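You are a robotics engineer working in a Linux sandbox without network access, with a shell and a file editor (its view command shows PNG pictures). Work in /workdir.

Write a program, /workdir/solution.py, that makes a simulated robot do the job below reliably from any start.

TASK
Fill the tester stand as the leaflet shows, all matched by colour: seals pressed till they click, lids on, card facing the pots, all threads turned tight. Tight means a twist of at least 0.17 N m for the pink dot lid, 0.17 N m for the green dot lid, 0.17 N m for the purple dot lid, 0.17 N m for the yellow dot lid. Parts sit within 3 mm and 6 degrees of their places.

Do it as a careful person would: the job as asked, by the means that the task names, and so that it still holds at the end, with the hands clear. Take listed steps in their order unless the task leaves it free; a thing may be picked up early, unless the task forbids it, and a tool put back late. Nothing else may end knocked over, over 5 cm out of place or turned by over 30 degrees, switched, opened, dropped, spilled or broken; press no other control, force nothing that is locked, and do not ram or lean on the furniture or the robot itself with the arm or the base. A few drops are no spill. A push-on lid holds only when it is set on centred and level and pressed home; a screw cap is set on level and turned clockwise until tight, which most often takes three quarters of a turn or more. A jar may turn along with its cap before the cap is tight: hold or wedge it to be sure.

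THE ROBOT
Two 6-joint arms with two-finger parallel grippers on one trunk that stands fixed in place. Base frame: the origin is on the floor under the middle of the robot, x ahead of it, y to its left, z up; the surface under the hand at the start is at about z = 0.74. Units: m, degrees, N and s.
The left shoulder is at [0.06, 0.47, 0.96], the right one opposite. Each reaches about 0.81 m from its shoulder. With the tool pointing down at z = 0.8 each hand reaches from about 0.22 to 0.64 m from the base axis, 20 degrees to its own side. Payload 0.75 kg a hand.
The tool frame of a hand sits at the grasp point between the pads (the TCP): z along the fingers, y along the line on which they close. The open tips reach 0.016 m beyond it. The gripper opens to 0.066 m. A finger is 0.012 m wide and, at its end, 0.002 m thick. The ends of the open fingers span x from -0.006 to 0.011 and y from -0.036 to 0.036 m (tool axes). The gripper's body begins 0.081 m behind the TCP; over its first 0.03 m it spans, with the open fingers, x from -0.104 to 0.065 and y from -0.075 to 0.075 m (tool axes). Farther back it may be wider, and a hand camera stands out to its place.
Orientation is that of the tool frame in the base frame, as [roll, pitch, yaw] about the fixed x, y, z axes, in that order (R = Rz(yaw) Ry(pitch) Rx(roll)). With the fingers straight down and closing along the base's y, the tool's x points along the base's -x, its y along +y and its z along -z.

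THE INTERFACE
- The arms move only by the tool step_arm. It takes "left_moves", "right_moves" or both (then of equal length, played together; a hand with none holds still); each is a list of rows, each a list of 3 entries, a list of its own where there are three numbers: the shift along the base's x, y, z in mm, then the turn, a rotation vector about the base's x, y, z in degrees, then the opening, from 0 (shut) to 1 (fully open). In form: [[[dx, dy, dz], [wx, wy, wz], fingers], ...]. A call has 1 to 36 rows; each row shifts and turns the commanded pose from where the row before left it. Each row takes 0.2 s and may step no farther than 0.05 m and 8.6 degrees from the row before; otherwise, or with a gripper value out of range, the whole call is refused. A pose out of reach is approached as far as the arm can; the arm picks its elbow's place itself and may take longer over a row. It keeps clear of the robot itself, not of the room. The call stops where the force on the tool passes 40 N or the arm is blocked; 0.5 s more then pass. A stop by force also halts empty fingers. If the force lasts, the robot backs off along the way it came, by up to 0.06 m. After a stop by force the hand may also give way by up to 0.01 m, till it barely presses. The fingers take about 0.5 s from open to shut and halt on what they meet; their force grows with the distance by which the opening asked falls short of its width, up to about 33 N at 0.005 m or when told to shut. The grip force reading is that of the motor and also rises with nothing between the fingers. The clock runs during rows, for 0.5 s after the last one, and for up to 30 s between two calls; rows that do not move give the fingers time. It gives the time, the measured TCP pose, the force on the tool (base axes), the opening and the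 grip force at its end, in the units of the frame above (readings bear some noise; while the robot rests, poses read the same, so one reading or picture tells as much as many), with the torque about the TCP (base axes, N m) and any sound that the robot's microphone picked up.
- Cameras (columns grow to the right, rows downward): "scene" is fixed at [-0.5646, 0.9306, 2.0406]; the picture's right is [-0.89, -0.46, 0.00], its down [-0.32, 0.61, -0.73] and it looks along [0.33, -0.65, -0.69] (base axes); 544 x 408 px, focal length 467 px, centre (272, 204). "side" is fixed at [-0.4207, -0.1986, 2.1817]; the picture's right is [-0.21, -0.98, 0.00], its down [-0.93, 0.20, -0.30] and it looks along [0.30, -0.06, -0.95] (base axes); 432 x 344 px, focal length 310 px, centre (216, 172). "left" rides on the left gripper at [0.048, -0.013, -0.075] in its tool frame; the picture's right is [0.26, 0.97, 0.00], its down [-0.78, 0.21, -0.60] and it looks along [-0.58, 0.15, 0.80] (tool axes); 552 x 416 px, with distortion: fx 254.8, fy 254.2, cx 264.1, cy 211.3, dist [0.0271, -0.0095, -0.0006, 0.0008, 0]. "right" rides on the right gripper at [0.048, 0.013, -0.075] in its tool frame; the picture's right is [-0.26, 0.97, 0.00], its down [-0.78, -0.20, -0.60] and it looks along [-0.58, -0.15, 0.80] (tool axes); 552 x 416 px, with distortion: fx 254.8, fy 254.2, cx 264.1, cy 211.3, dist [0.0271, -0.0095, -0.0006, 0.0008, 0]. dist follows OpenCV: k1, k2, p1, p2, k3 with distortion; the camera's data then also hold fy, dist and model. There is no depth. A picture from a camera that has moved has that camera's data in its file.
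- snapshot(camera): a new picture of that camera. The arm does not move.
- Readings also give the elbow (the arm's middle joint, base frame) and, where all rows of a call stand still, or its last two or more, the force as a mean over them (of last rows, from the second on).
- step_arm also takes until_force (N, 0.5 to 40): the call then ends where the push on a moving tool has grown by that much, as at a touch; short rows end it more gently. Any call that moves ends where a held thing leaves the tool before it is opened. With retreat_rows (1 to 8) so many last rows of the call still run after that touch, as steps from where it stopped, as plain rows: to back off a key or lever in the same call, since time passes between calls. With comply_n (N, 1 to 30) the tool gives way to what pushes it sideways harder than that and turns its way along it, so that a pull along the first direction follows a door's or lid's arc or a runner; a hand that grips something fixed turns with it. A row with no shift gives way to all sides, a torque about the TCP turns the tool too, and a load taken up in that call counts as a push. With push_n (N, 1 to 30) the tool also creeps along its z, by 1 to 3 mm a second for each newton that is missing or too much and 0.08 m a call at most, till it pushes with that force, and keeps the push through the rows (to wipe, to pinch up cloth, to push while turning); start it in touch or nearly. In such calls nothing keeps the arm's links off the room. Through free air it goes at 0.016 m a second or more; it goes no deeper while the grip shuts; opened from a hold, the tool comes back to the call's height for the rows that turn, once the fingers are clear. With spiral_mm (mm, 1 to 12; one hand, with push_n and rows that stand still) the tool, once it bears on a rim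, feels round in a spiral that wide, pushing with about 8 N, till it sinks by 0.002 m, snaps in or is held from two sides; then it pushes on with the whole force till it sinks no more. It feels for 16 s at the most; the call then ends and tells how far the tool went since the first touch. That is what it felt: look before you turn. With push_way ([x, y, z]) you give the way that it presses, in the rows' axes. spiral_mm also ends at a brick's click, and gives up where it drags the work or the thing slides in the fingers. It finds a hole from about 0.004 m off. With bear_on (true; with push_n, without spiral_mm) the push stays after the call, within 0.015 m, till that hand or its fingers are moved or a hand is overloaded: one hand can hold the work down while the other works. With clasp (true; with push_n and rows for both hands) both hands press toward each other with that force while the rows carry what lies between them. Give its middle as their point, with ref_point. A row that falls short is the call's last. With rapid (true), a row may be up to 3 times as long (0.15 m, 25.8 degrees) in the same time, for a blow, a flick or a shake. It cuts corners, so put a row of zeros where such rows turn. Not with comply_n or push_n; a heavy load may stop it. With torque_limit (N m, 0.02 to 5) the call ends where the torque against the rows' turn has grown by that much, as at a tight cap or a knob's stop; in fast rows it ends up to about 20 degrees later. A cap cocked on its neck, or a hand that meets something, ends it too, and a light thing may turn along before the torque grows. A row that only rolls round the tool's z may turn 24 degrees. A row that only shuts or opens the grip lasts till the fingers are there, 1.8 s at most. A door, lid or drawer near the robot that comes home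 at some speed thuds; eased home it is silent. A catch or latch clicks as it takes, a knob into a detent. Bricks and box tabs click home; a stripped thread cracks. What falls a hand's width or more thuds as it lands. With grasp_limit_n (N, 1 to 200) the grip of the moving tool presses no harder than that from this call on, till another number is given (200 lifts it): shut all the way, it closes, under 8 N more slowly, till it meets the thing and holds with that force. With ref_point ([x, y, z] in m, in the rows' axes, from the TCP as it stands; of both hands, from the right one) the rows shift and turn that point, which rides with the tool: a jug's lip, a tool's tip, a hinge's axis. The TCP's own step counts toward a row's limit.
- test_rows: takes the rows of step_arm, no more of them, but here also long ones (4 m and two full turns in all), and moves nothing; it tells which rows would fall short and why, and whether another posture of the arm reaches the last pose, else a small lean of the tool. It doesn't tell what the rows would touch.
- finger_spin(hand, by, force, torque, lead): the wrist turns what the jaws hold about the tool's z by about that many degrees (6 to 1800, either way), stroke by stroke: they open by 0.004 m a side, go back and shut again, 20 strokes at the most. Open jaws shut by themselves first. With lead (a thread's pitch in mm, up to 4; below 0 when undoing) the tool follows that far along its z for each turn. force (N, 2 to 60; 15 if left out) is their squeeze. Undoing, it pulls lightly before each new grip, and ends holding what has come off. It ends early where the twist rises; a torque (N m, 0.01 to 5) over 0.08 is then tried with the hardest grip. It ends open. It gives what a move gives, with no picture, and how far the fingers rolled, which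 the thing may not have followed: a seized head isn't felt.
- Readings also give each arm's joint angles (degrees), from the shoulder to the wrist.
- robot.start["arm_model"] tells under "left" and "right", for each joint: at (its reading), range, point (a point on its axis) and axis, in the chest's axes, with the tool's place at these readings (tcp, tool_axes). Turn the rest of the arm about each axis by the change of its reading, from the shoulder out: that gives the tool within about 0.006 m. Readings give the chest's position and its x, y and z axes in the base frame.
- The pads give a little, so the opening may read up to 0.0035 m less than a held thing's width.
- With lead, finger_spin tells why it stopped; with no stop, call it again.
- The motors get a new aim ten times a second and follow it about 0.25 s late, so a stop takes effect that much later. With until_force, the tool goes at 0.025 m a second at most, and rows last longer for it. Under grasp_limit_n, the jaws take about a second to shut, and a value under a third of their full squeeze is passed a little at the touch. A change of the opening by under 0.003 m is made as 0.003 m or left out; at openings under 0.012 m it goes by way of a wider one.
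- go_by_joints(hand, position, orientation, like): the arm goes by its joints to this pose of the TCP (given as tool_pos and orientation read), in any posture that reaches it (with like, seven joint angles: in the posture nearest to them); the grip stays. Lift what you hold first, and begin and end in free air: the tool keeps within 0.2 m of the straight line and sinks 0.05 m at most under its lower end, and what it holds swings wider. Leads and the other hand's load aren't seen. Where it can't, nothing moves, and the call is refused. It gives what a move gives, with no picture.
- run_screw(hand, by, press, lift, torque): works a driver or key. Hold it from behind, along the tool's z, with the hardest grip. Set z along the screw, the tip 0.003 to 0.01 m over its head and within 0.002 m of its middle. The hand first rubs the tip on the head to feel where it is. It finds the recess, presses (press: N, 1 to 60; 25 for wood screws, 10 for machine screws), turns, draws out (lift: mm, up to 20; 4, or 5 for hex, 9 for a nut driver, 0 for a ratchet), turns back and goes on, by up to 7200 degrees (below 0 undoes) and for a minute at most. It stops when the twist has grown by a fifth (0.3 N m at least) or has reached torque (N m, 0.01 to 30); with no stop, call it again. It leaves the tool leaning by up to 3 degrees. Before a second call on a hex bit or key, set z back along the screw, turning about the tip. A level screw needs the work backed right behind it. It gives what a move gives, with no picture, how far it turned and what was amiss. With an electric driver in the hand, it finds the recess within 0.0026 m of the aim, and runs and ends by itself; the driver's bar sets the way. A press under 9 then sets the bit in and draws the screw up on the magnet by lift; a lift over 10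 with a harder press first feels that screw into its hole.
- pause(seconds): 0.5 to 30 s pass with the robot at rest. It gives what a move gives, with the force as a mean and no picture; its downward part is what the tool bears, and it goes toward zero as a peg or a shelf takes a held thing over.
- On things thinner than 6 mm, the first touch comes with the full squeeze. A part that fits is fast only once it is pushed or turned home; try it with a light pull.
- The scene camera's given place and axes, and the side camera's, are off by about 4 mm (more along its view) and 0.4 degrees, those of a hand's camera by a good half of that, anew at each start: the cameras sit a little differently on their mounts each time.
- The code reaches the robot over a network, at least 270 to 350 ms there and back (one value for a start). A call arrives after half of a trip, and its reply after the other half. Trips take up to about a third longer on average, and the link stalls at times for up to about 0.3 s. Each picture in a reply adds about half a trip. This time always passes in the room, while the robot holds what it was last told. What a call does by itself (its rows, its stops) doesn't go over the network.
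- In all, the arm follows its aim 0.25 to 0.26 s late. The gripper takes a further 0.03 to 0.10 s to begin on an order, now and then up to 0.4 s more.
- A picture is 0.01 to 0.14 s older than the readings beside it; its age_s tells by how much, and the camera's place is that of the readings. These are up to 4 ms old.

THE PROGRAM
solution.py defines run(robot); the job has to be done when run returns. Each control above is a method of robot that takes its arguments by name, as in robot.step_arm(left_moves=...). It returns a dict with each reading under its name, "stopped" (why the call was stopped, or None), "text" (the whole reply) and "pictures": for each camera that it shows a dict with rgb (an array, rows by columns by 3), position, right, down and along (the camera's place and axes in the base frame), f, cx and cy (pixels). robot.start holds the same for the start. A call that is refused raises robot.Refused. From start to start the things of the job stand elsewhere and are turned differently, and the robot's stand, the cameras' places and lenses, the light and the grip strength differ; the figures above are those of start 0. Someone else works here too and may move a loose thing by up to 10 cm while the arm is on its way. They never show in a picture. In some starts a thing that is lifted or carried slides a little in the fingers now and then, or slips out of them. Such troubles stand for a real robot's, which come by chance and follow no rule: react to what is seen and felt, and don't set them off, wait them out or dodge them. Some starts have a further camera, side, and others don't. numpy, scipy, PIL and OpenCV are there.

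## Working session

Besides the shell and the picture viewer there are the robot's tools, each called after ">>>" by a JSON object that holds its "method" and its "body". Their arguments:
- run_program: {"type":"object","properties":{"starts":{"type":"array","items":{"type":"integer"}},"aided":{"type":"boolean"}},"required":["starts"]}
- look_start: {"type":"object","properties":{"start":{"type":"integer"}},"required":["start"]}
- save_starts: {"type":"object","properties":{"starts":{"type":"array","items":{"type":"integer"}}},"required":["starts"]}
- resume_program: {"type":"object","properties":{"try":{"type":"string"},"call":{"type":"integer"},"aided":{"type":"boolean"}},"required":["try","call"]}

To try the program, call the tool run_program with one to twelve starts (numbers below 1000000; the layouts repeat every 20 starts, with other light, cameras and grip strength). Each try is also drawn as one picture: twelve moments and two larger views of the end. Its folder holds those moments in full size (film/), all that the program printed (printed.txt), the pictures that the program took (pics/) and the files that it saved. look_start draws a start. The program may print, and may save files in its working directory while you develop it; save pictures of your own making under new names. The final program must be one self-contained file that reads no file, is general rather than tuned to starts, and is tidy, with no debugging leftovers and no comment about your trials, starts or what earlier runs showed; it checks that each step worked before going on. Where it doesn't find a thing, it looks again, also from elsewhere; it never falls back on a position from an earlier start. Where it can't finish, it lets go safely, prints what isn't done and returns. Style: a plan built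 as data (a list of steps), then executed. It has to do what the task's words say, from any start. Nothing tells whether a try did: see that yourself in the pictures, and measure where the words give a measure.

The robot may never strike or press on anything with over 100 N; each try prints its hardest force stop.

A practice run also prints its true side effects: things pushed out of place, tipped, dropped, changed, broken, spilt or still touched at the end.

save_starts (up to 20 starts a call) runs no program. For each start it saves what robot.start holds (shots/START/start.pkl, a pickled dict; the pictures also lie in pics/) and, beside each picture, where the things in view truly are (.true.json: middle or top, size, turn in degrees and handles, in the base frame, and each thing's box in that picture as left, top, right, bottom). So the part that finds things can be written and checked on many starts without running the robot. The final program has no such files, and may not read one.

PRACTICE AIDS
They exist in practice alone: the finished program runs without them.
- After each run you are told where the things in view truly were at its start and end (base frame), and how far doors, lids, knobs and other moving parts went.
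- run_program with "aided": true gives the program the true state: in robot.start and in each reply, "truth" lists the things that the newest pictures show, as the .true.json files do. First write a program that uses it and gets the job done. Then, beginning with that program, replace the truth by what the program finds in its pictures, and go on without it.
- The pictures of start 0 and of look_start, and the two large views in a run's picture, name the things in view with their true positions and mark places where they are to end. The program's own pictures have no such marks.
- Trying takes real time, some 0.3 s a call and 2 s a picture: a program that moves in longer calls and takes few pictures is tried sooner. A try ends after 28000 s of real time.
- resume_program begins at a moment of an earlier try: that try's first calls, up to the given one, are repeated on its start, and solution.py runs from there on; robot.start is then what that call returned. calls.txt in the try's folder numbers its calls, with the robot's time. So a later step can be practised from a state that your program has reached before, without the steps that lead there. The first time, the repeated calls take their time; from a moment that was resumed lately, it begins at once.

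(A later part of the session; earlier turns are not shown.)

```bash
cd /workdir/w; sed -n 1,420p job.py
```

```text
# ---------------------------------------------------------------- the hands

TIP = np.array([0.0037, 0.0, 0.016])
PAD = np.array([0.0033, 0.0, 0.010])
CLEAR_HEIGHT, CARRY_HEIGHT, FREE_HEIGHT = 0.822, 0.85, 0.875
CARRY_STEP, HOVER = 0.018, 0.045


def attitude(heading, tilt=0.0, sideways=0.0):
    """Fingers down with the camera behind them, tipped out along the heading and then to its left."""
    return rz(heading) @ ry(-tilt) @ turn([sideways, 0, 0]) @ DOWN


def hand_points(width):
    """Points on the outside of the fingers and on the gripper's body, in tool axes."""
    fingers = [[x, s * (width / 2 + y), 0.016 - back] for s in (-1, 1) for back in np.arange(0.001, 0.08, 0.008)
               for x in (0.0085 + 0.21 * back, -0.001 - 0.36 * back) for y in (0, 0.0033 + 0.42 * back)]
    body = itertools.product(np.linspace(-0.104, 0.065, 8), np.linspace(-0.075, 0.075, 7), (-0.081, -0.11, -0.14))
    return np.array(fingers + list(body))


def trunk_gap(p, R):
    """About how far a hand at this pose could come closer to the robot's trunk."""
    return p[0] - 0.225 + 0.77 * max(p[2] - 0.78, -0.015) - 0.047 * R[0, 2] - 0.027 * abs(R[0, 1])


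class Hand(Arm):
    """An arm with its camera, in true poses: it learns from its pictures how far the readings are off."""

    def __init__(self, robot, hand):
        super().__init__(robot, hand)
        self.mount, self.mount_shifts, self.cast = nominal_mount(hand), [], None
        self.lean, self.roll, self.rise = np.zeros(3), 0.0, 0.0
        self.held, self.hold, self.source = None, None, None
        self.parked = False

    def radial(self, p):
        return bearing(p - SHOULDER[self.hand])

    def leaning(self, p):
        return turn(rz(self.radial(p)) @ self.lean)

    def pose(self):
        return self.p + UP * self.rise, self.leaning(self.p) @ self.R @ rz(self.roll)

    def reading(self, p, R):
        return p - UP * self.rise, self.leaning(p).T @ R @ rz(-self.roll)

    def reaches(self, p, R, spare=0.0):
        p, R = self.reading(p, R)
        if not 0.2 < norm(p - HAND * R[:, 2] - SHOULDER[self.hand]) < 0.595 - spare:
            return False
        q = inverse(self.hand, p, R)
        return q[1] < 68.5 and abs(q[3]) < 110 and 20 < q[4] < 122 and abs(q[5]) < 165

    def go(self, p, R, step=0.04, **options):
        self.parked = False
        arrived = self.move(*self.reading(p, R), min(step, CARRY_STEP) if self.held else step, **options)
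        self.carry()
        if not arrived and self.stopped:
            raise Trouble(f'the {self.hand} hand was {self.stopped}')

    def lever(self):
        """The point that fine moves are meant for, in tool axes: the foot of what is held, or else the fingertips."""
        return self.hold[0] + self.hold[1] @ self.held.foot if self.held else TIP

    def miss(self, p, R):
        here, axes = self.pose()
        return p - here + (R - axes) @ self.lever()

    def nudge(self, p, R):
        """Corrects the place sideways, by the wrist alone."""
        self.trim([self.reading(p, R)], (3, 4, 5), self.lever())
        self.carry()

    def feel(self, points, R, push=0.0):
        """Goes through points close by, by the wrist and the shoulder's lift, and ends with a push downward."""
        self.trim([self.reading(p, R) for p in points], (1, 3, 4, 5), self.lever(), push=(0, 0, -push), learn=False)
        self.carry()

    def lower(self, p, R, rows, push):
        self.feel(np.linspace(p - UP * self.miss(p, R)[2], p, rows + 1)[1:], R, push)

    def feel_in(self, p, R):
        """Lowers what is held, and circles lightly if it lands on a rim. Returns how far above its place it stays."""
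        self.lower(p, R, 4, 2)
        for radius in (0.002, 0.004):
            if -self.miss(p, R)[2] > 0.003:
                self.feel([p + rz(angle) @ [radius, 0, 0] for angle in range(0, 360, 45)] + [p], R, 3)
        return -self.miss(p, R)[2]

    def free_height(self):
        return FREE_HEIGHT if not self.held else CLEAR_HEIGHT + 1.1 * self.hold[0][2]

    def rise_to(self, z):
        p, R = self.pose()
        if p[2] < z - 0.004:
            self.go(at_height(p, z), R, 0.025, push=(0, 0, 0))
        if self.adrift:
            self.regain()

    def travel(self, p, R, **options):
        """Up to a free height, across, and down to the pose."""
        if norm((p - self.pose()[0])[:2]) > 0.03:
            height = max(p[2] + 0.01, self.free_height())
            self.rise_to(height)
            self.go(at_height(p, height), R, **options)
        self.go(p, R, 0.012, **options)
        if norm(p - self.pose()[0]) > 0.012:
            self.regain()
            self.go(p, R, 0.012)

    def settle(self, p, R, way):
        """Arrives slowly along the way, which leaves the joints on a known side of their friction."""
        self.go(p - 0.012 * way, R, 0.012)
        self.go(p, R, 0.006)
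        self.nudge(p, R)

    def roll_to(self, angle):
        """Rolls the wrist alone."""
        count = int(abs(angle - self.q[5]) / 22) + 1
        self.play([np.r_[self.q[:5], roll] for roll in np.linspace(self.q[5], angle, count + 1)[1:]], learn=False)

    def park(self):
        if not self.parked:
            p, R = SHOULDER[self.hand] + [0.27, 0, 0.02], attitude(0)
            if self.command is None:
                self.start_at(p, R)
            else:
                self.rise_to(self.free_height())
                self.go(p, R, 0.048, opening=None if self.held else 1.0)
            self.parked = True

    def take_hold(self, thing):
        p, R = self.pose()
        self.held, self.hold = thing, ((thing.p - p) @ R, R.T @ thing.R)

    def still_holds(self):
        if self.held and self.width < 0.2 * GRIP[self.held.kind][2]:
            self.held.p, self.held.R, self.held.astray = at_height(self.held.p, TRAY_FLOOR), rz(self.held.yaw), True
            self.held = None
        return self.held is not None

    def carry(self):
        if self.held:
            p, R = self.pose()
            self.held.p, self.held.R = p + R @ self.hold[0], R @ self.hold[1]

    def look(self):
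        picture = self.robot.snapshot(camera=self.hand)['pictures'][self.hand]
        if len(self.mount_shifts) < 3 and self.width > 0.065:
            self.find_mount(picture)
        if self.cast is None:
            self.cast = View(picture, *self.pose(), self.mount, self.width).colour_cast()
        return View(picture, *self.pose(), self.mount, self.width, self.cast)

    def find_mount(self, picture):
        """Finds where the camera really sits from the outlines of the open fingers."""
        place, axes = nominal_mount(self.hand)
        view, pairs = View(picture, np.zeros(3), np.eye(3), (place, axes), None), finger_edges(self.width)
        normals, steps, grid = view.normals(pairs), np.full((len(pairs), 3), -0.6), np.arange(-8, 9) / 1000
        shift = view.slide(pairs[:, 0], normals, steps, np.array([[x, y, z] for x in grid for y in grid for z in grid[::2]]))
        motion, support = view.fit(lambda more, _: (pairs[:, 0] + shift + more, normals, steps), np.zeros(3), np.eye(6)[:, :3] * 0.003)
        if support > 0.8:
            self.mount_shifts.append(shift + motion[:3])
            self.mount = (place - np.median(self.mount_shifts, axis=0), axes)

    def overlook(self, point, heading=None, distance=0.36, least_tilt=0):
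        """Looks at a point from above, so that it shows just clear of the fingertips."""
        heading = self.radial(point) if heading is None else heading
        for tilt in range(least_tilt, 50, 5):
            R = attitude(heading, tilt)
            p = point - R @ (self.mount[0] + distance * np.array([-0.35, 0, 0.94]))
            if self.reaches(p, R, 0.01):
                self.rise_to(self.free_height())
                self.go(p, R, 0.048, opening=None if self.held else 1.0)
                return self.look()


# ---------------------------------------------------------------- the job

GRIP = {'pot': (0.024, 1.0, 0.048), 'seal': (0.0145, 0.5, 0.013), 'lid': (0.013, 1.0, 0.049), 'card': (0.08, 0.45, 0.002)}
KINDS = ('pot', 'seal', 'lid')
TIGHT = 0.17
SEAT = {'pot': (0.0, 0.008), 'seal': (0.038, 0.004), 'lid': (0.036, 0.007)}
SLOTTED = np.diag([0.005, 0.0003, 0.004, 4, 4, 0.2])
STAND_YAW, CARD_SLANT = -90.0, 9.0
LOOSE, UNSETTLED = np.diag([0.005, 0.005, 0.003, 0, 0, 0]), np.diag([0.003, 0.003, 0.003, 4, 4, 0])
TUMBLED = np.diag([0.008, 0.008, 0.008, 12, 12, 12])
LEANING, SLIDING = np.diag([0.005, 0.005, 0.002, 2, 2, 3]), np.diag([0.002, 0.0004, 0.002, 0.5, 2.5, 0])
SPOTS = np.array([[0.48, 0.0], [0.42, 0.28], [0.42, -0.28], [0.34, 0.0], [0.54, 0.26], [0.54, -0.26], [0.6, 0.0],
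                  [0.34, 0.2], [0.34, -0.2], [0.4, 0.42], [0.4, -0.42], [0.5, 0.13], [0.5, -0.13]])


class Job:
    def __init__(self, robot):
        self.hands = [Hand(robot, name) for name in SHOULDER]
        self.stand, self.card = Thing('stand'), Thing('card')
        self.parts = {(kind, colour): Thing(kind, colour) for kind in KINDS for colour in COLOURS}
        self.seated, self.survey_views, self.pick_ups = [], [], Counter()
        self.berth, self.free_spots, self.stand_seen_by = None, None, None

    def use(self, hand):
        for other in self.hands:
            if other is not hand or hand.command is None:
                other.park()
        return hand

    def use_at_stand(self, hand):
        """The hands' errors differ, so each goes by where it has seen the stand itself."""
        if self.stand_seen_by is not hand:
            self.find(self.stand, hand)
        return self.use(hand)

    def nearest_hand(self, p):
        return min(self.hands, key=lambda hand: norm(p[:2] - SHOULDER[hand.hand][:2]))

    def others(self, *but):
        return [thing for thing in (self.stand, self.card, *self.parts.values()) if thing.p is not None and thing not in but]

    # ------------------------------------------------------------ seeing

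    def body(self, thing):
        return [thing] + (self.seated if thing is self.stand else [])

    def locate(self, view, thing, freedom, within=0.0, seeds=None, pivot=None, enough=0.55, ample=0.75):
        """Fits the thing to the picture from each seed pose and keeps the best fit, if it is good enough."""
        body = self.body(thing)
        best = (enough, None, [(part.p, part.R) for part in body])
        for p, R in [(thing.p, thing.R)] if seeds is None else seeds:
            if thing.p is not None:
                displace(body[1:], p - thing.p, R @ thing.R.T, thing.p)
            thing.p, thing.R = p, R
            motion, support = view.match(body, self.others(*body), p if pivot is None else pivot, freedom, within)
            if support > best[0]:
                best = (support, motion, [(part.p, part.R) for part in body])
            if support > ample:
                break
        for part, pose in zip(body, best[2]):
            part.p, part.R = pose
        return best[1]

    def kind_at(self, view, colour, point):
        """Which kind of loose thing, if any, fits a patch of colour."""
        if self.stand.p is not None and first_hits(self.body(self.stand), view.eye, point[None] - view.eye)[0][0] != GROUND:
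            return None
        for kind in ('lid', 'seal', 'pot'):
            thing = Thing(kind, colour)
            thing.p = at_height(view.on_plane(view.pixels(point), TRAY_FLOOR + PATCH[kind][0]), TRAY_FLOOR)
            if view.match([thing], [], thing.p, LOOSE, 0.02)[1] > (0.7 if kind == 'pot' else 0.8) and (kind != 'lid' or view.shows_lid(thing)):
                return kind

    def seeds(self, view, thing):
        """Poses from which to fit a thing: where it was last seen, and where patches of its colours suggest."""
        last = thing.p
        if last is not None and not thing.astray:
            yield last, thing.R
        if thing is self.stand:
            tags = [(well[0], tag) for colour, well in WELLS.items() for tag in view.blobs(colour, TABLE + DECK, 0.015, 0.05)]
            for (x, a), (x2, b) in itertools.combinations(tags, 2):
                if x2 > x and abs(norm(b - a) - (x2 - x)) < 0.012:
                    R = rz(bearing(b - a))
                    yield (a + b) / 2 - R @ [(x + x2) / 2, TAG_Y, DECK], R
        elif thing is self.card:
            yield from ((at_height(self.whereabouts(thing) if last is None else last, TRAY_FLOOR), rz(STAND_YAW + yaw)) for yaw in (0, -8, 8, -16, 16))
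        else:
            height, least, most = PATCH[thing.kind]
            for p in view.blobs(thing.colour, TRAY_FLOOR + height, least, most):
                if min(norm((p - shoulder)[:2]) for shoulder in SHOULDER.values()) < 0.7:
                    if self.kind_at(view, thing.colour, p) == thing.kind:
                        yield at_height(p, TRAY_FLOOR), np.eye(3)

    def whereabouts(self, thing):
        """Where a thing was last seen, or else where things of its kind are likely to be."""
        if thing.p is not None:
            return thing.p[:2]
        if thing is self.card:
            return np.median([self.parts['pot', colour].p[:2] for colour in COLOURS], axis=0) + [0.11, 0]
        return SPOTS[0 if thing is self.stand else 1 if thing.kind == 'pot' else 2]

    def see(self, hand, view, thing):
        """Finds the thing in the picture. The stand also tells how the hand really leans and how high it is."""
        if thing is self.card:
            return any(self.locate(view, thing, LEANING, within, self.seeds(view, thing), enough=0.62) is not None for within in (0.02, 0.1))
        if thing is not self.stand:
            return (thing.astray and self.see_astray(view, thing)) or self.locate(
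                view, thing, LOOSE, 0.02, self.seeds(view, thing), enough=0.65, ample=0.8) is not None
        p = hand.pose()[0]
        if self.locate(view, thing, np.diag([0.01, 0.01, 0.003, 1.5, 1.5, 4]), 0.02, self.seeds(view, thing), p) is None:
            return False
        level = turn(rotvec(rz(thing.yaw) @ thing.R.T))
        drop = UP * (TABLE - (level @ (thing.p - p) + p)[2])
        displace(self.body(thing), drop, level, p)
        view.eye, view.axes = level @ (view.eye - p) + p + drop, level @ view.axes
        hand.lean, hand.rise = hand.lean + rz(-hand.radial(p)) @ rotvec(level), hand.rise + drop[2]
        hand.carry()
        self.stand_seen_by = hand
        return True

    def see_astray(self, view, thing):
        """Finds a round thing that may have fallen, and may lie at any height and any way up."""
        before, middle = (thing.p, thing.R), UP * GRIP[thing.kind][0]
        seeds = [before] * (thing.p is not None) + view.guesses(thing, self.others(thing))
        if self.locate(view, thing, TUMBLED, 0.008, seeds, enough=0.62, ample=0.95) is None or thing.lowest() < TABLE - 0.02:
            thing.p, thing.R = before
            return False
        if thing.R[2, 2] > np.cos(np.radians(12)):
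            thing.p, thing.R = thing.world(middle) - middle, np.eye(3)
        return True

    def find(self, thing, hand=None):
        """Looks for a thing where it was last seen, then all over the table."""
        around = self.whereabouts(thing)
        for spot in [around] + [spot for spot in sorted(SPOTS, key=lambda spot: norm(spot - around)) if norm(spot - around) > 0.02]:
            looker = self.use(hand or self.nearest_hand(spot))
            view = looker.overlook(at_height(spot, TABLE), least_tilt=20 * (thing is self.card))
            if view and self.see(looker, view, thing):
                return view
        thing.astray = thing.kind in KINDS
        raise Trouble(f'the {thing.name} is nowhere to be seen')

    def survey(self):
        for hand in self.hands:
            self.find(self.stand, hand)
            self.find_roll(hand)
            self.survey_views.append(hand.overlook(np.array([0.33, SHOULDER[hand.hand][1] / 6, TABLE]), 0, 0.4))
            wanted = [thing for (kind, _), thing in self.parts.items() if (kind == 'pot') == (hand.hand == 'left')]
            while wanted:
                view = self.find(wanted.pop(0), hand)
                self.survey_views.append(view)
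                wanted = [thing for thing in wanted if not self.see(hand, view, thing)]
            if self.card.p is None:
                self.find(self.card, hand)

    def find_roll(self, hand):
        """Finds how far the hand is turned from its reading, by how the stand moves between two pictures."""
        heading, middle, sights = hand.radial(self.stand.p), self.stand.p, []
        for side in (0.08, -0.08, 0.04, -0.04):
            view = hand.overlook(middle + rz(heading) @ [0, side, 0], heading, 0.33)
            if view and self.see(hand, view, self.stand):
                sights.append((hand.pose()[0], self.stand.p))
                moved, slipped = np.subtract(sights[-1], sights[0])
                if norm(moved) > 0.07 and norm(slipped) < 0.17 * norm(moved):
                    error = wrap(bearing(moved) - bearing(moved - slipped))
                    hand.roll -= error
                    displace([self.stand], 0, rz(error), hand.pose()[0])
                    return
        raise Trouble('the stand could not be sighted from two places')

    # ------------------------------------------------------------ the stand

    def free_table(self, grid):
        """Which points of the table the survey showed as bare wood or under the stand."""
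        votes = 0
        for view in self.survey_views:
            warmth, brightness = view.log @ CHROMA[1], view.log.mean(2)
            bright = (view.clear > 0) & (brightness > np.percentile(brightness[view.clear > 0], 75) - 0.55)
            wood = bright & (np.abs(warmth - np.percentile(warmth[bright], 60) - 0.02) < 0.12)
            votes = votes + view.sample(np.float32(np.where(wood, 1.0, -0.9) * view.clear), view.pixels(grid))
        return (votes > 0) | (np.abs(self.stand.local(grid)[..., :2]) < [0.158, 0.065]).all(-1)

    def choose_berth(self):
        """The free place for the stand from which the wells are least far for both arms, but not too near the trunk."""
        cell = 0.004
        grid = np.stack(np.meshgrid(np.arange(0.16, 0.7, cell), np.arange(-0.36, 0.36, cell), [TABLE], indexing='ij'), -1)[:, :, 0]
        taken = np.float32(~self.free_table(grid))
        self.free_spots = grid[::10, ::10][cv2.blur(taken, (23, 23))[::10, ::10] < 0.1]
        crowding = sum(cv2.blur(taken, (int(long / cell) | 1, int(wide / cell) | 1)) for long, wide in ((0.305, 0.105), (0.33, 0.11)))
        far = np.max([norm(grid + rz(STAND_YAW) @ well - shoulder, axis=2) for well in WELLS.values() for shoulder in SHOULDER.values()], axis=0)
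        return grid.reshape(-1, 3)[(np.maximum(0.285 - grid[..., 0], 0) + far + 0.8 * crowding).argmin()]

    def stand_route(self):
        """Poses (place, yaw) by which the stand comes to its berth; it turns in the middle between the trays."""
        p, yaw = self.stand.p, self.stand.yaw
        change = wrap(STAND_YAW - yaw)
        turning_place = self.berth + [0.085, 0, 0]
        corners = [(p, yaw)] + [(turning_place, yaw), (turning_place, yaw + 0.8 * change)] * int(abs(change) > 20) + [(self.berth, yaw + change)]
        route = [(p, yaw)]
        for (a, first), (b, last) in zip(corners, corners[1:]):
            count = int(max(norm(b - a) / 0.008, abs(last - first) / 4)) + 1
            route += [(a + (b - a) * k / count, first + (last - first) * k / count) for k in range(1, count + 1)]
        return route

    @staticmethod
    def stand_grip(place, yaw, along, facing, tilt, sideways):
        """The pose of fingers that hold the wood between two wells."""
        R = attitude(yaw + facing, tilt, sideways)
        depth = 0.005 * np.sin(np.radians(tilt)) + 0.012 * abs(np.sin(np.radians(sideways)))
        return place + rz(yaw) @ [along, WELLS['pink'][1], WELL_FLOOR + depth] - R @ TIP, R

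    def bring_stand(self):
        if self.berth is None:
            self.berth = self.choose_berth()
        for slack in (1, 1, 1, 1.3, 1.6, 2, 2.5, 3):
            if norm(self.stand.p - self.berth) < 0.012 * slack and abs(wrap(self.stand.yaw - STAND_YAW)) < 5 * slack:
                return
            self.drag_stand()
        raise Trouble('the stand does not come within reach')

    def drag_stand(self):
        def way(hand, grip):
            poses = (self.stand_grip(*pose, *grip) for pose in self.stand_route())
            return list(itertools.takewhile(lambda pose: hand.reaches(*pose), poses))

        def merit(choice):
            hand, (along, _, tilt, sideways) = choice
            poses = way(*choice)
            if not poses or not hand.reaches(poses[0][0] - HOVER * poses[0][1][:, 2], poses[0][1], 0.004):
                return -np.inf
            room = min(self.clearance(*pose, 0.05, self.stand) for pose in poses[::4])
            return len(poses) - (tilt / 12) ** 2 - abs(sideways) / 3 - abs(along) * 50 - 2000 * max(0, 0.01 - room)

        hand, grip = max(itertools.product(self.hands, itertools.product((0, -0.074, 0.074), (90, -90), range(0, 41, 10), (0, 8, -8))), key=merit)
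        if merit((hand, grip)) == -np.inf:
            raise Trouble('no hand reaches the stand')

        def pose():
            return self.stand_grip(self.stand.p, self.stand.yaw, *grip)
```

```bash
cd /workdir/w; sed -n 420,840p job.py; cat main.py
```

```text
            return self.stand_grip(self.stand.p, self.stand.yaw, *grip)

        self.approach(self.use_at_stand(hand), self.stand, pose, 0.75)
        hand.settle(*pose(), pose()[1][:, 2])
        hand.go(*pose(), push=(0, 0, -4))
        self.close(hand, 0.0235)
        poses = way(hand, grip) or [pose()]
        p, R = poses[-1]
        if hand.play([inverse(hand.hand, *hand.reading(*pose)) for pose in poses]):
            hand.go(p + 0.7 * at_height(p - hand.pose()[0], 0), R, 0.005)
        hand.play([hand.q], push=(0, 0, 0), learn=False)
        self.stand.p = at_height(hand.pose()[0], TABLE)
        hand.grip(0.7)
        self.find(self.stand, hand)

    # ------------------------------------------------------------ gripping

    def clearance(self, p, R, width, *but):
        points = hand_points(width) @ R.T + p
        near = [thing for thing in self.others(*but) if norm(thing.p - p) < 0.25]
        return min([solid.distance(thing.local(points)).min() for thing in near for solid in thing.solids[:2]], default=1.0)

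    def approach(self, hand, thing, pose, opening, back=HOVER, aside=0.0):
        """Hovers before the pose until a picture from there confirms it."""
        for _ in range(3):
            p, R = pose()
            hover = p - back * R[:, 2]
            if not hand.reaches(hover, R, -0.008):
                break
            hand.travel(hover + aside * R[:, 1], R, opening=opening)
            if not self.see(hand, hand.look(), thing):
                self.find(thing, hand if thing is self.stand else None)
                break
            moved = norm(pose()[0] - p)
            if moved < 0.008:
                return
            if moved > 0.025:
                break
        raise Trouble(f'the {thing.name} is not where it was')

    @staticmethod
    def close(hand, width):
        if not max(width - 0.004, 0.0004) < hand.grip(0.0) < width + 0.004:
            raise Trouble('the fingers closed on the wrong width')

    def grasp(self, hand, thing, pose, aside=0.0):
        _, opening, width = GRIP[thing.kind]
        self.approach(self.use_at_stand(hand), self.stand if thing in self.seated else thing, pose, opening, aside=aside)
        self.seated = [other for other in self.seated if other is not thing]
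        p, R = pose()
        if aside:
            hand.go(p - 0.04 * R[:, 2], R, 0.015)
        hand.settle(p, R, R[:, 2])
        self.close(hand, width)
        p, R = hand.pose()
        upright = thing.R[:, 2] - R[:, 1] * (R[:, 1] @ thing.R[:, 2])
        sideways = R[:, 1] * np.sign(R[:, 1] @ thing.R[:, 1] + 1e-9)
        thing.R = np.c_[np.cross(sideways, upright / norm(upright)), sideways, upright / norm(upright)]
        thing.p = thing.p - R[:, 1] * (R[:, 1] @ (thing.p - p))
        hand.take_hold(thing)
        hand.source = p, R
        hand.go(p + UP * (0.03 if thing is self.card else 0.02), R, 0.01)
        self.see_held(hand, hand.look())

    def see_held(self, hand, view):
        """Finds how the held thing sits in the fingers, where it may have slid."""
        thing, (p, R) = hand.held, hand.pose()
        if not hand.still_holds():
            raise Trouble(f'the {thing.name} slipped out')
        if thing is not self.card:
            seeds = [(thing.p - UP * down + R[:, 0] * along, thing.R) for down in (0, 0.004, 0.008, 0.012) for along in (0, -0.004, 0.004)]
            if self.locate(view, thing, np.kron(np.eye(2), R) @ SLIDING, 0, seeds, p + R @ PAD, enough=0.5, ample=0.6) is not None:
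                hand.take_hold(thing)

    def sight(self, hand):
        """Looks at the stand, and at what the hand holds."""
        view, before = hand.look(), self.stand.world(list(WELLS.values()))
        seen = self.see(hand, view, self.stand)
        if hand.held:
            self.see_held(hand, view)
        if not seen:
            self.find(self.stand, hand)
        if not seen or norm(self.stand.world(list(WELLS.values())) - before, axis=1).max() > 0.025:
            raise Trouble('the stand is not where it was')

    def line_up(self, hand, pose, tolerance):
        """Comes down to a pose just above the stand, and corrects it by pictures."""
        p, R = pose()
        hand.go(p + UP * 0.008, R, 0.012, push=(0, 0, 0))
        hand.go(p, R, 0.006)
        for _ in range(4):
            self.sight(hand)
            miss = norm(hand.miss(*pose())[:2])
            hand.nudge(*pose())
            if miss < tolerance:
                break

    def let_go(self, hand, opening):
        hand.play([hand.q], push=(0, 0, 0), learn=False)
        hand.held = None
        hand.grip(opening)

    def recover(self):
        """Draws the hands up after a trouble. What is carried stays in the hand."""
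        for hand in self.hands:
            if not hand.parked and hand.command:
                if not hand.still_holds():
                    self.let_go(hand, max(hand.opening, min(1.0, hand.width / 0.066 + 0.2)))
                with suppress(Trouble):
                    hand.rise_to(hand.free_height())

    def withdraw(self):
        """Puts back what is still held, and takes both hands clear."""
        for hand in self.hands:
            if hand.held:
                (p, R), opening = hand.source, GRIP[hand.held.kind][1]
                with suppress(Trouble):
                    self.use(hand).travel(p + UP * 0.012, R)
                    hand.lower(p, R, 4, 2)
                self.let_go(hand, opening)
            with suppress(Trouble):
                hand.park()

    # ------------------------------------------------------------ pots, seals and lids

    def seat_of(self, thing):
        return self.stand.world(WELLS[thing.colour] + UP * SEAT[thing.kind][0])

    def best_grip(self, hand, tilt, thing, base, axes, preferred, *ignored):
        """The cost and the attitude of the best grip on a round thing at this pose, at a tilt from its axis."""
        height, opening, _ = GRIP[thing.kind]
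        options = [(np.inf, None)]
        for heading in range(0, 360, 10):
            R = axes @ attitude(heading, tilt)
            p = base + axes[:, 2] * height - R @ PAD
            slant = np.degrees(np.arccos(np.clip(-R[2, 2], -1, 1)))
            if slant < 52 and all(hand.reaches(place, R, spare) for place, spare in (
                    (p, 0.004), (at_height(p, CARRY_HEIGHT), 0.004), (p - HOVER * R[:, 2], -0.002))):
                lowest = p[2] + (hand_points(0.066 * opening) @ R[2]).min()
                room = min(self.clearance(p, R, 0.066 * opening, *ignored), lowest - TABLE, trunk_gap(p, R))
                options.append((abs(wrap(bearing(-R[:, 0]) - preferred)) / 40 + (slant / 23) ** 4 + 1000 * max(0, 0.003 - room), R))
        return min(options, key=lambda option: option[0])

    def seat_grip(self, hand, tilt, thing):
        own = [self.parts[kind, thing.colour] for kind in KINDS]
        return self.best_grip(hand, tilt, thing, self.seat_of(thing), self.stand.R, self.stand.yaw + 90, *own)

    def take(self, thing, tilts, later_cost, limit):
        """Takes a round thing by the grip that costs least, with what the tilt costs later. Returns the hand, if any does."""
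        choices = [(limit, None, None)]
        for hand, tilt in itertools.product(self.hands, tilts):
            later = later_cost(hand, tilt)
            if later < limit:
                cost, R = self.best_grip(hand, tilt, thing, thing.p, thing.R, hand.radial(thing.p), thing)
                choices.append((cost + later, hand, R))
        _, hand, R = min(choices, key=lambda choice: choice[0])
        if hand:
            self.grasp(hand, thing, lambda: (thing.world(UP * GRIP[thing.kind][0]) - R @ PAD, R))
        return hand

    def pick_up(self, thing):
        """Takes a round thing so that it can be set on its seat, if need be after setting it down afresh."""
        self.pick_ups[thing] += 1
        thing.astray |= self.pick_ups[thing] > 2
        for _ in range(3):
            if thing.astray and thing not in self.seated:
                self.find(thing)
                looker = self.use(self.nearest_hand(thing.p))
                view = looker.overlook(thing.p, distance=0.2)
                if view:
                    self.see(looker, view, thing)
            hand = self.take(thing, range(0, 46, 3), lambda hand, tilt: tilt / 7 + self.seat_grip(hand, tilt, thing)[0], 32)
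            if hand:
                return hand
            self.set_upright(thing)
        raise Trouble(f'the {thing.name} does not stay upright')

    def set_upright(self, thing):
        """Takes a thing any way it can, and sets it down on the free table so that it is upright or tips upright."""
        hand = self.take(thing, range(0, 181, 10), lambda hand, tilt: tilt / 10, 50)
        if not hand:
            raise Trouble(f'no hand can take the {thing.name}')
        tilt, places = np.degrees(np.arccos(np.clip(-hand.hold[1][2, 2], -1, 1))), []
        tilt = min(tilt, max(tilt - 32, 30), 50)
        for spot in self.free_spots:
            cost, R = self.best_grip(hand, tilt, thing, spot + UP * 0.004, np.eye(3), hand.radial(spot), thing)
            crowded = any(norm(other.local(spot) / (other.solids[0].half + 0.045), np.inf) < 1 for other in self.others(thing))
            places.append((cost + 10 * crowded + 15 * norm(spot[:2] - [0.42, 0]), spot, R))
        cost, spot, R = min(places, key=lambda place: place[0], default=(np.inf, None, None))
        if cost == np.inf:
            raise Trouble(f'there is no room to set the {thing.name} down')
        hand.travel(at_height(spot - R @ PAD, CARRY_HEIGHT), R)
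        hand.carry()
        p = hand.pose()[0] - UP * (thing.lowest() - TABLE)
        hand.go(p + UP * 0.008, R, 0.012)
        hand.lower(p, R, 4, 2)
        self.let_go(hand, 1.0)
        hand.go(p - 0.05 * R[:, 2], R, 0.012)
        thing.astray = True

    def holder(self, thing):
        return next((self.use(hand) for hand in self.hands if hand.held is thing), None)

    def set_on(self, kind, colour):
        thing, opening = self.parts[kind, colour], GRIP[kind][1]
        hand = self.holder(thing) or self.pick_up(thing)
        tilt = np.degrees(np.arcsin(-hand.hold[1][0, 2]))
        cost, grip = self.seat_grip(hand, tilt, thing)
        heading = bearing(-grip[:, 0]) if cost < np.inf else hand.radial(self.seat_of(thing))

        def pose(above, ahead=0.0):
            R = attitude(heading, tilt)
            R = turn(np.degrees(np.cross(R @ hand.hold[1][:, 2], UP))) @ R
            return self.seat_of(thing) + rz(heading) @ [ahead, 0, above] - R @ hand.hold[0], R

        hand.travel(*pose(CARRY_HEIGHT - 0.01 - pose(0)[0][2]))
        self.sight(hand)
        for ahead in (0, 0.0015, -0.0015):
            self.line_up(hand, lambda: pose(SEAT[kind][1] + 0.004, ahead), 0.0015)
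            if hand.feel_in(*pose(0, ahead)) < 0.003:
                break
        if -hand.miss(*pose(0))[2] > SEAT[kind][1] / 2 + 0.002:
            raise Trouble(f'the {thing.name} does not go down')
        self.let_go(hand, min(opening, 0.93))
        thing.p, thing.R = self.seat_of(thing), np.eye(3)
        self.seated.append(thing)
        hand.go(hand.pose()[0] + UP * 0.045, hand.pose()[1], 0.015)
        if not (self.sits(hand, hand.look(), thing) or self.sits(hand, hand.overlook(thing.p, distance=0.22), thing)):
            raise Trouble(f'the {thing.name} does not sit right')

    def sits(self, hand, view, thing):
        """Whether the picture shows the thing on its seat."""
        if not (view and self.see(hand, view, self.stand)):
            return False
        if thing.kind == 'seal':
            return view.shows_seal(thing)
        seat = self.seat_of(thing)
        seeds = [(seat + UP * up, np.eye(3)) for up in (0, 0.004, 0.008)]
        if self.locate(view, thing, UNSETTLED, 0.008, seeds, enough=0.45, ample=0.6) is None:
            return False
        if norm((thing.p - seat)[:2]) > 0.003 or thing.p[2] - seat[2] > 0.004:
            return False
        thing.p, thing.R = seat, np.eye(3)
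        return True

    def bear_on(self, hand, thing, height, opening):
        """Sets the tips of the parted fingers on top of a seated thing."""
        R = attitude(self.stand.yaw + 90)

        def pose():
            return thing.p + UP * (height + 0.002) - R @ TIP, R

        self.approach(hand, self.stand, pose, opening, 0.035)
        hand.settle(*pose(), -UP)
        hand.lower(pose()[0] - UP * 0.002, R, 2, 8)
        if hand.miss(*pose())[2] > 0.0065:
            raise Trouble(f'the fingers miss the {thing.name}')

    def press_seal(self, colour):
        seal = self.parts['seal', colour]
        hand = self.use_at_stand(self.nearest_hand(seal.p))
        if not any(self.snaps(hand, seal) for _ in range(2)):
            raise Misplaced(f'the {seal.name} did not click')
        seal.p = self.seat_of(seal) - UP * 0.002

    def snaps(self, hand, seal):
        """Presses harder and harder till the click is heard."""
        self.bear_on(hand, seal, 0.0063, 0.35)
        hand.sounds, q = '', hand.q
        for force in (26, 34, 41, 47):
            if 'snap' in hand.sounds or not hand.play([q] * 3, push=(0, 0, -force)):
                break
        hand.play([hand.q] * 3, push=(0, 0, 0), learn=False)
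        hand.rise_to(CARRY_HEIGHT)
        return 'snap' in hand.sounds

    def screw_on(self, colour):
        """Runs the lid down, tightens it, and proves by a stop on torque that it bears the twist asked."""
        lid = self.parts['lid', colour]
        hand = self.use_at_stand(self.nearest_hand(lid.p))
        for proofs in ((1.2, 1.05), (1.05, 1.0)):
            self.run_down(hand, lid)
            for proof in proofs:
                self.twist(hand, lid, 80, 4)
                if 'torque' in self.twist(hand, lid, 48, 1, torque_limit=proof * TIGHT):
                    return
        raise Misplaced(f'the {lid.name} is not tight')

    def run_down(self, hand, lid):
        """Runs the lid down its thread in two strokes of the wrist, with a push that keeps the pot from turning."""
        def pose(heading=self.stand.yaw + 90):
            R = attitude(heading)
            return self.seat_of(lid) + UP * 0.0135 - R @ [0.0005, 0, PAD[2]], R

        self.approach(hand, self.stand, pose, 0.93, 0.04)
        for _ in range(2):
            hand.roll_to(-155)
            hand.settle(*pose(hand.radial(lid.p) + 155), -UP)
            self.close(hand, GRIP['lid'][2])
            for angle in (0, 155):
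                hand.play([hand.q] * 2, push=(0, 0, -12))
                hand.roll_to(angle)
            self.let_go(hand, 0.93)
            hand.rise_to(0.84)
        hand.roll_to(0)
        lid.p = self.seat_of(lid) - UP * 0.004

    def twist(self, hand, lid, sweep, stages, **options):
        """Turns the lid by the fingertips under a firm, slanting push that wedges the pot in its well. Returns why it stopped."""
        self.bear_on(hand, lid, 0.024, 0.58)
        middle, R, way, force = hand.p + hand.R @ TIP, hand.R, rz(hand.radial(lid.p)) @ [0.22, 0, -0.975], 28
        path = [inverse(hand.hand, middle - rz(-angle) @ R @ TIP, rz(-angle) @ R) for angle in range(0, sweep + 1, 4)]
        for part, limits in [(path[:1] * 3, {}), (path[:1] * 2, {})] + [(part, options) for part in np.split(np.array(path[1:]), stages)]:
            if not hand.play(part, push=force * way, **limits):
                break
            force += np.clip(0.8 * (34.5 - hand.force), -4, 6)
        reason = hand.stopped or ''
        hand.play([hand.q] * 3, push=(0, 0, 0), learn=False)
        hand.rise_to(CARRY_HEIGHT)
        return reason

    # ------------------------------------------------------------ the card

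    @staticmethod
    def card_grip(p, R, tilt):
        """The pose of fingers that pinch the top of a card, tipped along it."""
        axes = R @ attitude(0, tilt)
        return p + R @ [-0.03, 0, GRIP['card'][0]] - axes @ PAD, axes

    def card_tilt(self, hand, *places):
        return next((tilt for tilt in range(0, 37, 3) if all(hand.reaches(*self.card_grip(*place, tilt), 0.006) for place in places)), 36)

    def pick_up_card(self):
        card, hand = self.card, self.hands[0]
        tilt = self.card_tilt(hand, (card.p + UP * 0.04, card.R), (self.stand.world(SLOT + UP * 0.07), self.stand.R @ ry(-CARD_SLANT)))
        self.grasp(hand, card, lambda: self.card_grip(card.p, card.R, tilt), aside=-0.05)
        return hand

    def second_view(self):
        """The right hand's picture of the slot, placed so that the stand is where the left hand saw it."""
        hand, p, R, seen_by = self.hands[1], self.stand.p, self.stand.R, self.stand_seen_by
        for heading in (50, 60, 40):
            view = hand.overlook(self.stand.world(SLOT + UP * 0.05), self.stand.yaw + 90 + heading, 0.4, 20)
            if view and self.see(hand, view, self.stand):
                back = R @ self.stand.R.T
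                view.eye, view.axes = back @ (view.eye - self.stand.p) + p, back @ view.axes
                displace(self.body(self.stand), p - self.stand.p, back, self.stand.p)
                self.stand_seen_by = seen_by
                yield view

    def watch_card(self, hand):
        """Finds how the card sits in the fingers, whose own camera sees it only edge-on."""
        card, (p, R) = self.card, hand.pose()
        freedom = np.kron(np.eye(2), R) * [0.005, 0.0002, 0.005, 0.2, 5, 0.3]
        seeds = [(card.p - UP * down, card.R) for down in (0, 0.006, 0.012, -0.006, 0.018)]
        if not any(self.locate(view, card, freedom, 0, seeds, p + R @ PAD, enough=0.5, ample=0.7) is not None for view in self.second_view()):
            raise Trouble('the card cannot be made out in the hand')
        hand.take_hold(card)

    def insert_card(self):
        """Dips the near corner into the slot, draws it against the slot's end and lets the far corner sink."""
        card = self.card
        hand = self.holder(card) or self.pick_up_card()

        def pose(inside, above):
            """The card's near corner so far from its place along the slot, and so far above the rail."""
            R = self.stand.R @ ry(-CARD_SLANT) @ hand.hold[1].T
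            return self.stand.world(at_height(SLOT + card.foot, RAIL_TOP) + [inside, 0, above]) - R @ hand.lever(), R

        hand.travel(*pose(0.01, 0.04))
        self.sight(hand)
        self.watch_card(hand)
        self.line_up(hand, lambda: pose(0.008, 0.006), 0.001)
        hand.lower(*pose(0.008, -0.009), 8, 0)
        self.watch_card(hand)
        if self.stand.local(card.world(card.foot))[2] > RAIL_TOP - 0.005:
            raise Trouble('the card misses the slot')
        hand.feel([pose(inside, -0.009)[0] for inside in np.linspace(0.006, -0.005, 6)], pose(0, 0)[1])
        self.let_go(hand, GRIP['card'][1])
        hand.go(hand.pose()[0] + UP * 0.045, hand.pose()[1], 0.01)

    def card_lean(self):
        """Makes sure that the card is down in the slot, and tells how far it leans to the rear."""
        card = self.card
        for view in self.second_view():
            slot, R = self.stand.world(SLOT), self.stand.R
            seeds = [(slot, R @ turn([lean, 0, 0])) for lean in (0, 5, -5)]
            if self.locate(view, card, np.kron(np.eye(2), R) @ SLOTTED, 0, seeds, enough=0.55, ample=0.9) is not None:
                off, askew = (card.p - slot) @ R, rotvec(R.T @ card.R)
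                if abs(off[0]) > 0.004 or off[2] > 0.005 or abs(askew[1]) > 2.5:
                    raise Misplaced('the card is not down in the slot')
                self.locate(view, card, np.kron(np.eye(2), R) @ (SLOTTED * [0.3, 1, 0.1, 1, 0, 1]), 0, [(slot, R @ turn([askew[0], 0, 0]))])
                return -rotvec(R.T @ card.R)[0]
        self.find(card)
        raise Misplaced('the card is not in the slot')

    def straighten_card(self):
        for tolerated in (1.3, 1.3, 1.7, 2.1, 2.5):
            lean = self.card_lean()
            if abs(lean) < tolerated:
                return
            self.rock_card(lean)
        raise Trouble('the card still leans')

    def rock_card(self, lean):
        """Tips a leaning card right over, which sets its foot against one side of the slot, and then back flat onto that side."""
        hand, start = self.use_at_stand(self.hands[0]), 0.0016 * abs(lean)
        tilt = self.card_tilt(hand, (self.stand.world(SLOT + UP * 0.05), self.stand.R))

        def pose(over=start):
            return self.card_grip(self.stand.world(SLOT + [0, over * np.sign(lean), 0]), self.stand.R, tilt)

        self.approach(hand, self.stand, pose, 0.25)
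        self.line_up(hand, pose, 0.001)
        for first, last in ((start, 0.0155), (0.0155, -0.006), (-0.006, -0.0086)):
            hand.feel([pose(over)[0] for over in np.linspace(first, last, int(abs(last - first) / 0.001) + 2)], pose()[1])
        hand.grip(0.45)
        hand.go(hand.pose()[0] + UP * 0.045, hand.pose()[1], 0.01)


# ---------------------------------------------------------------- the plan

Step = namedtuple('Step', 'what action arguments', defaults=[()])
ATTEMPTS = 6

PLAN = [
    Step('find the stand and the parts', Job.survey),
    Step('bring the stand within reach', Job.bring_stand),
    *[Step(f'set the {colour} pot in its well', Job.set_on, ('pot', colour)) for colour in COLOURS],
    *[step for colour in COLOURS for step in (Step(f'lay the {colour} seal on its pot', Job.set_on, ('seal', colour)),
                                              Step(f'press the {colour} seal till it clicks', Job.press_seal, (colour,)))],
    *[step for colour in COLOURS for step in (Step(f'set the {colour} lid on its pot', Job.set_on, ('lid', colour)),
                                              Step(f'screw the {colour} lid tight', Job.screw_on, (colour,)))],
    Step('put the card in the slot, facing the pots', Job.insert_card),
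    Step('stand the card straight', Job.straighten_card),
]


def run(robot):
    job, failures, done = Job(robot), Counter(), 0
    while done < len(PLAN) and max(failures.values(), default=0) < ATTEMPTS:
        step = PLAN[done]
        try:
            step.action(job, *step.arguments)
            done += 1
        except Trouble as trouble:
            print(f'Trouble with "{step.what}": {trouble}.')
            failures[step] += 1
            job.recover()
            done -= isinstance(trouble, Misplaced)
    job.withdraw()
    print('The stand is filled.' if done == len(PLAN) else 'Not done: ' + '; '.join(step.what for step in PLAN[done:]) + '.')
```

```bash
cd /workdir/w; cat tw2.py; cat tq2.py; python tw2.py 36 | head -80
```

```text
import pickle,sys,numpy as np,re,glob
# per lid: relative turn (vs snug 513) after run-down and each twist pass
w=lambda a:int((a+180)%360-180)
for run in sys.argv[1:]:
  for d in sorted(glob.glob('/workdir/runs/%03d_start%s'%(int(run.split('_')[0]),(run.split('_')+['*'])[1]))):
    L=pickle.load(open(d+'/log.pkl','rb')); T=open(d+'/trace.txt').read().split('\n'); out=[]; r0={}
    def rel(i,col):
        for j in range(min(i,len(L)-1),0,-1):
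            t={t['name']:t for t in L[j][2].get('truth',[])}
            if col+' dot lid' in t and col+' pot' in t: return t[col+' pot']['yaw']-t[col+' dot lid']['yaw']
    col=None
    for l in T:
        m=re.match(r'\[(\d+) ',l); n=int(m.group(1)) if m else 0
        if '=====' in l:
            col=l.split()[-1] if 'screw_on' in l else None
            if col and col not in r0: r0[col]=rel(n,col); out.append(' |'+col[:2]); fresh=True
        if col and 'contact' in l and fresh: out.append('%d'%w(rel(n,col)-r0[col]-513)); fresh=False
        if col and 'twists' in l: out.append('%d%s'%(w(rel(n,col)-r0[col]-513),'T' if 'torque' in l else 'F' if 'force' in l else ''))
    print(d.split('/')[-1],*out)
import pickle,sys,numpy as np,re,glob
from scipy.spatial.transform import Rotation
w=lambda a:int((a+180)%360-180)
for run in sys.argv[1:]:
  for d in sorted(glob.glob('/workdir/runs/%03d_start%s'%(int(run.split('_')[0]),(run.split('_')+['*'])[1]))):
    L=pickle.load(open(d+'/log.pkl','rb')); T=open(d+'/trace.txt').read().split('\n'); r0={}; cnt={}
    def rel(i,col):
        for j in range(min(i,len(L)-1),0,-1):
            t={t['name']:t for t in L[j][2].get('truth',[])}
            if col+' dot lid' in t and col+' pot' in t: return t[col+' pot']['yaw']-t[col+' dot lid']['yaw']
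    col=None
    for l in T:
        m=re.match(r'\[(\d+) ',l); n=int(m.group(1)) if m else 0
        if '=====' in l:
            col=l.split()[-1] if 'screw_on' in l else None
            if col and col not in r0: r0[col]=rel(n,col)
        if col and 'contact' in l: c=n
        if col and 'twists' in l:
            cnt[col]=cnt.get(col,0)+1
            if cnt[col]>3: continue
            h=max(('left','right'),key=lambda h:np.linalg.norm(L[c+1][2][h+'_wrist_force']))
            def tz(i):
                r=L[i][2]; return np.array(r[h+'_torque'])@Rotation.from_euler('xyz',r[h+'_orientation'],degrees=True).as_matrix()[:,2]
            idx=[i for i in range(c,n) if L[i][0]=='step_arm'][:-1]
            print(d[-8:],col[:2],h[0],'rel',w(rel(n,col)-r0[col]-513),'T' if 'torque' in l else 'F' if 'force' in l else '-',' '.join('%d'%round(-100*tz(i)) for i in idx),'| F',' '.join('%d'%np.linalg.norm(L[i][2][h+'_wrist_force']) for i in idx[1:-1]))
036_start100  |pi 7 17F 23T  |gr 5 24F 27T  |pu 6 8F 16T  |ye 4 20F 20T
036_start102  |pi 6 25F 28T  |gr 3 26F 26T  |pu 5 16F 17 18F 21 22F 22T  |ye 5 15F 17T
036_start105
036_start106  |pi 6 27 26T  |gr 4 19 22T  |pu 9 13F 15T  |ye 6 13F 13F 14F 14F 16F 16 15F 17T
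036_start107  |pi 8 28 27T  |gr 7 22 21T  |pu 4 27 27T  |ye 3 18 22T
036_start109  |pi 7 26 26T  |gr 7 27 28T  |pu 6 27F 27T  |ye 4 27 27T
036_start110  |pi 8 31 31T  |gr 4 27 27T  |pu 6 27 27T  |ye 4 17F 21T
036_start111  |pi 3 6F 17F 26 26T  |gr 3 21F 25T  |pu 4 21 25T  |ye 3 23 25T
036_start112  |pi 4 27 26F 27 27 27 27T  |gr 5 11F 22T  |pu 6 27 27 26 27 27 26 27 26T  |ye 5 27 27T
036_start117  |pi 5 26 27T  |gr 4 28 27 27 28F 28 28 28 27T  |pu 5 20 22T  |ye 9 18F 21T
036_start118  |pi 6 27F 27T  |gr 3 27 27T  |pu 6 8F 19T  |ye 8 12 13 13F 14 15F 15 15F 16F 16F 16T
036_start119  |pi 5 27 27F 27F 27T  |gr 5 20F 25T  |pu 6 12F 12F 14F 13 13F 14T  |ye 6 21F 20 22F 22T
```

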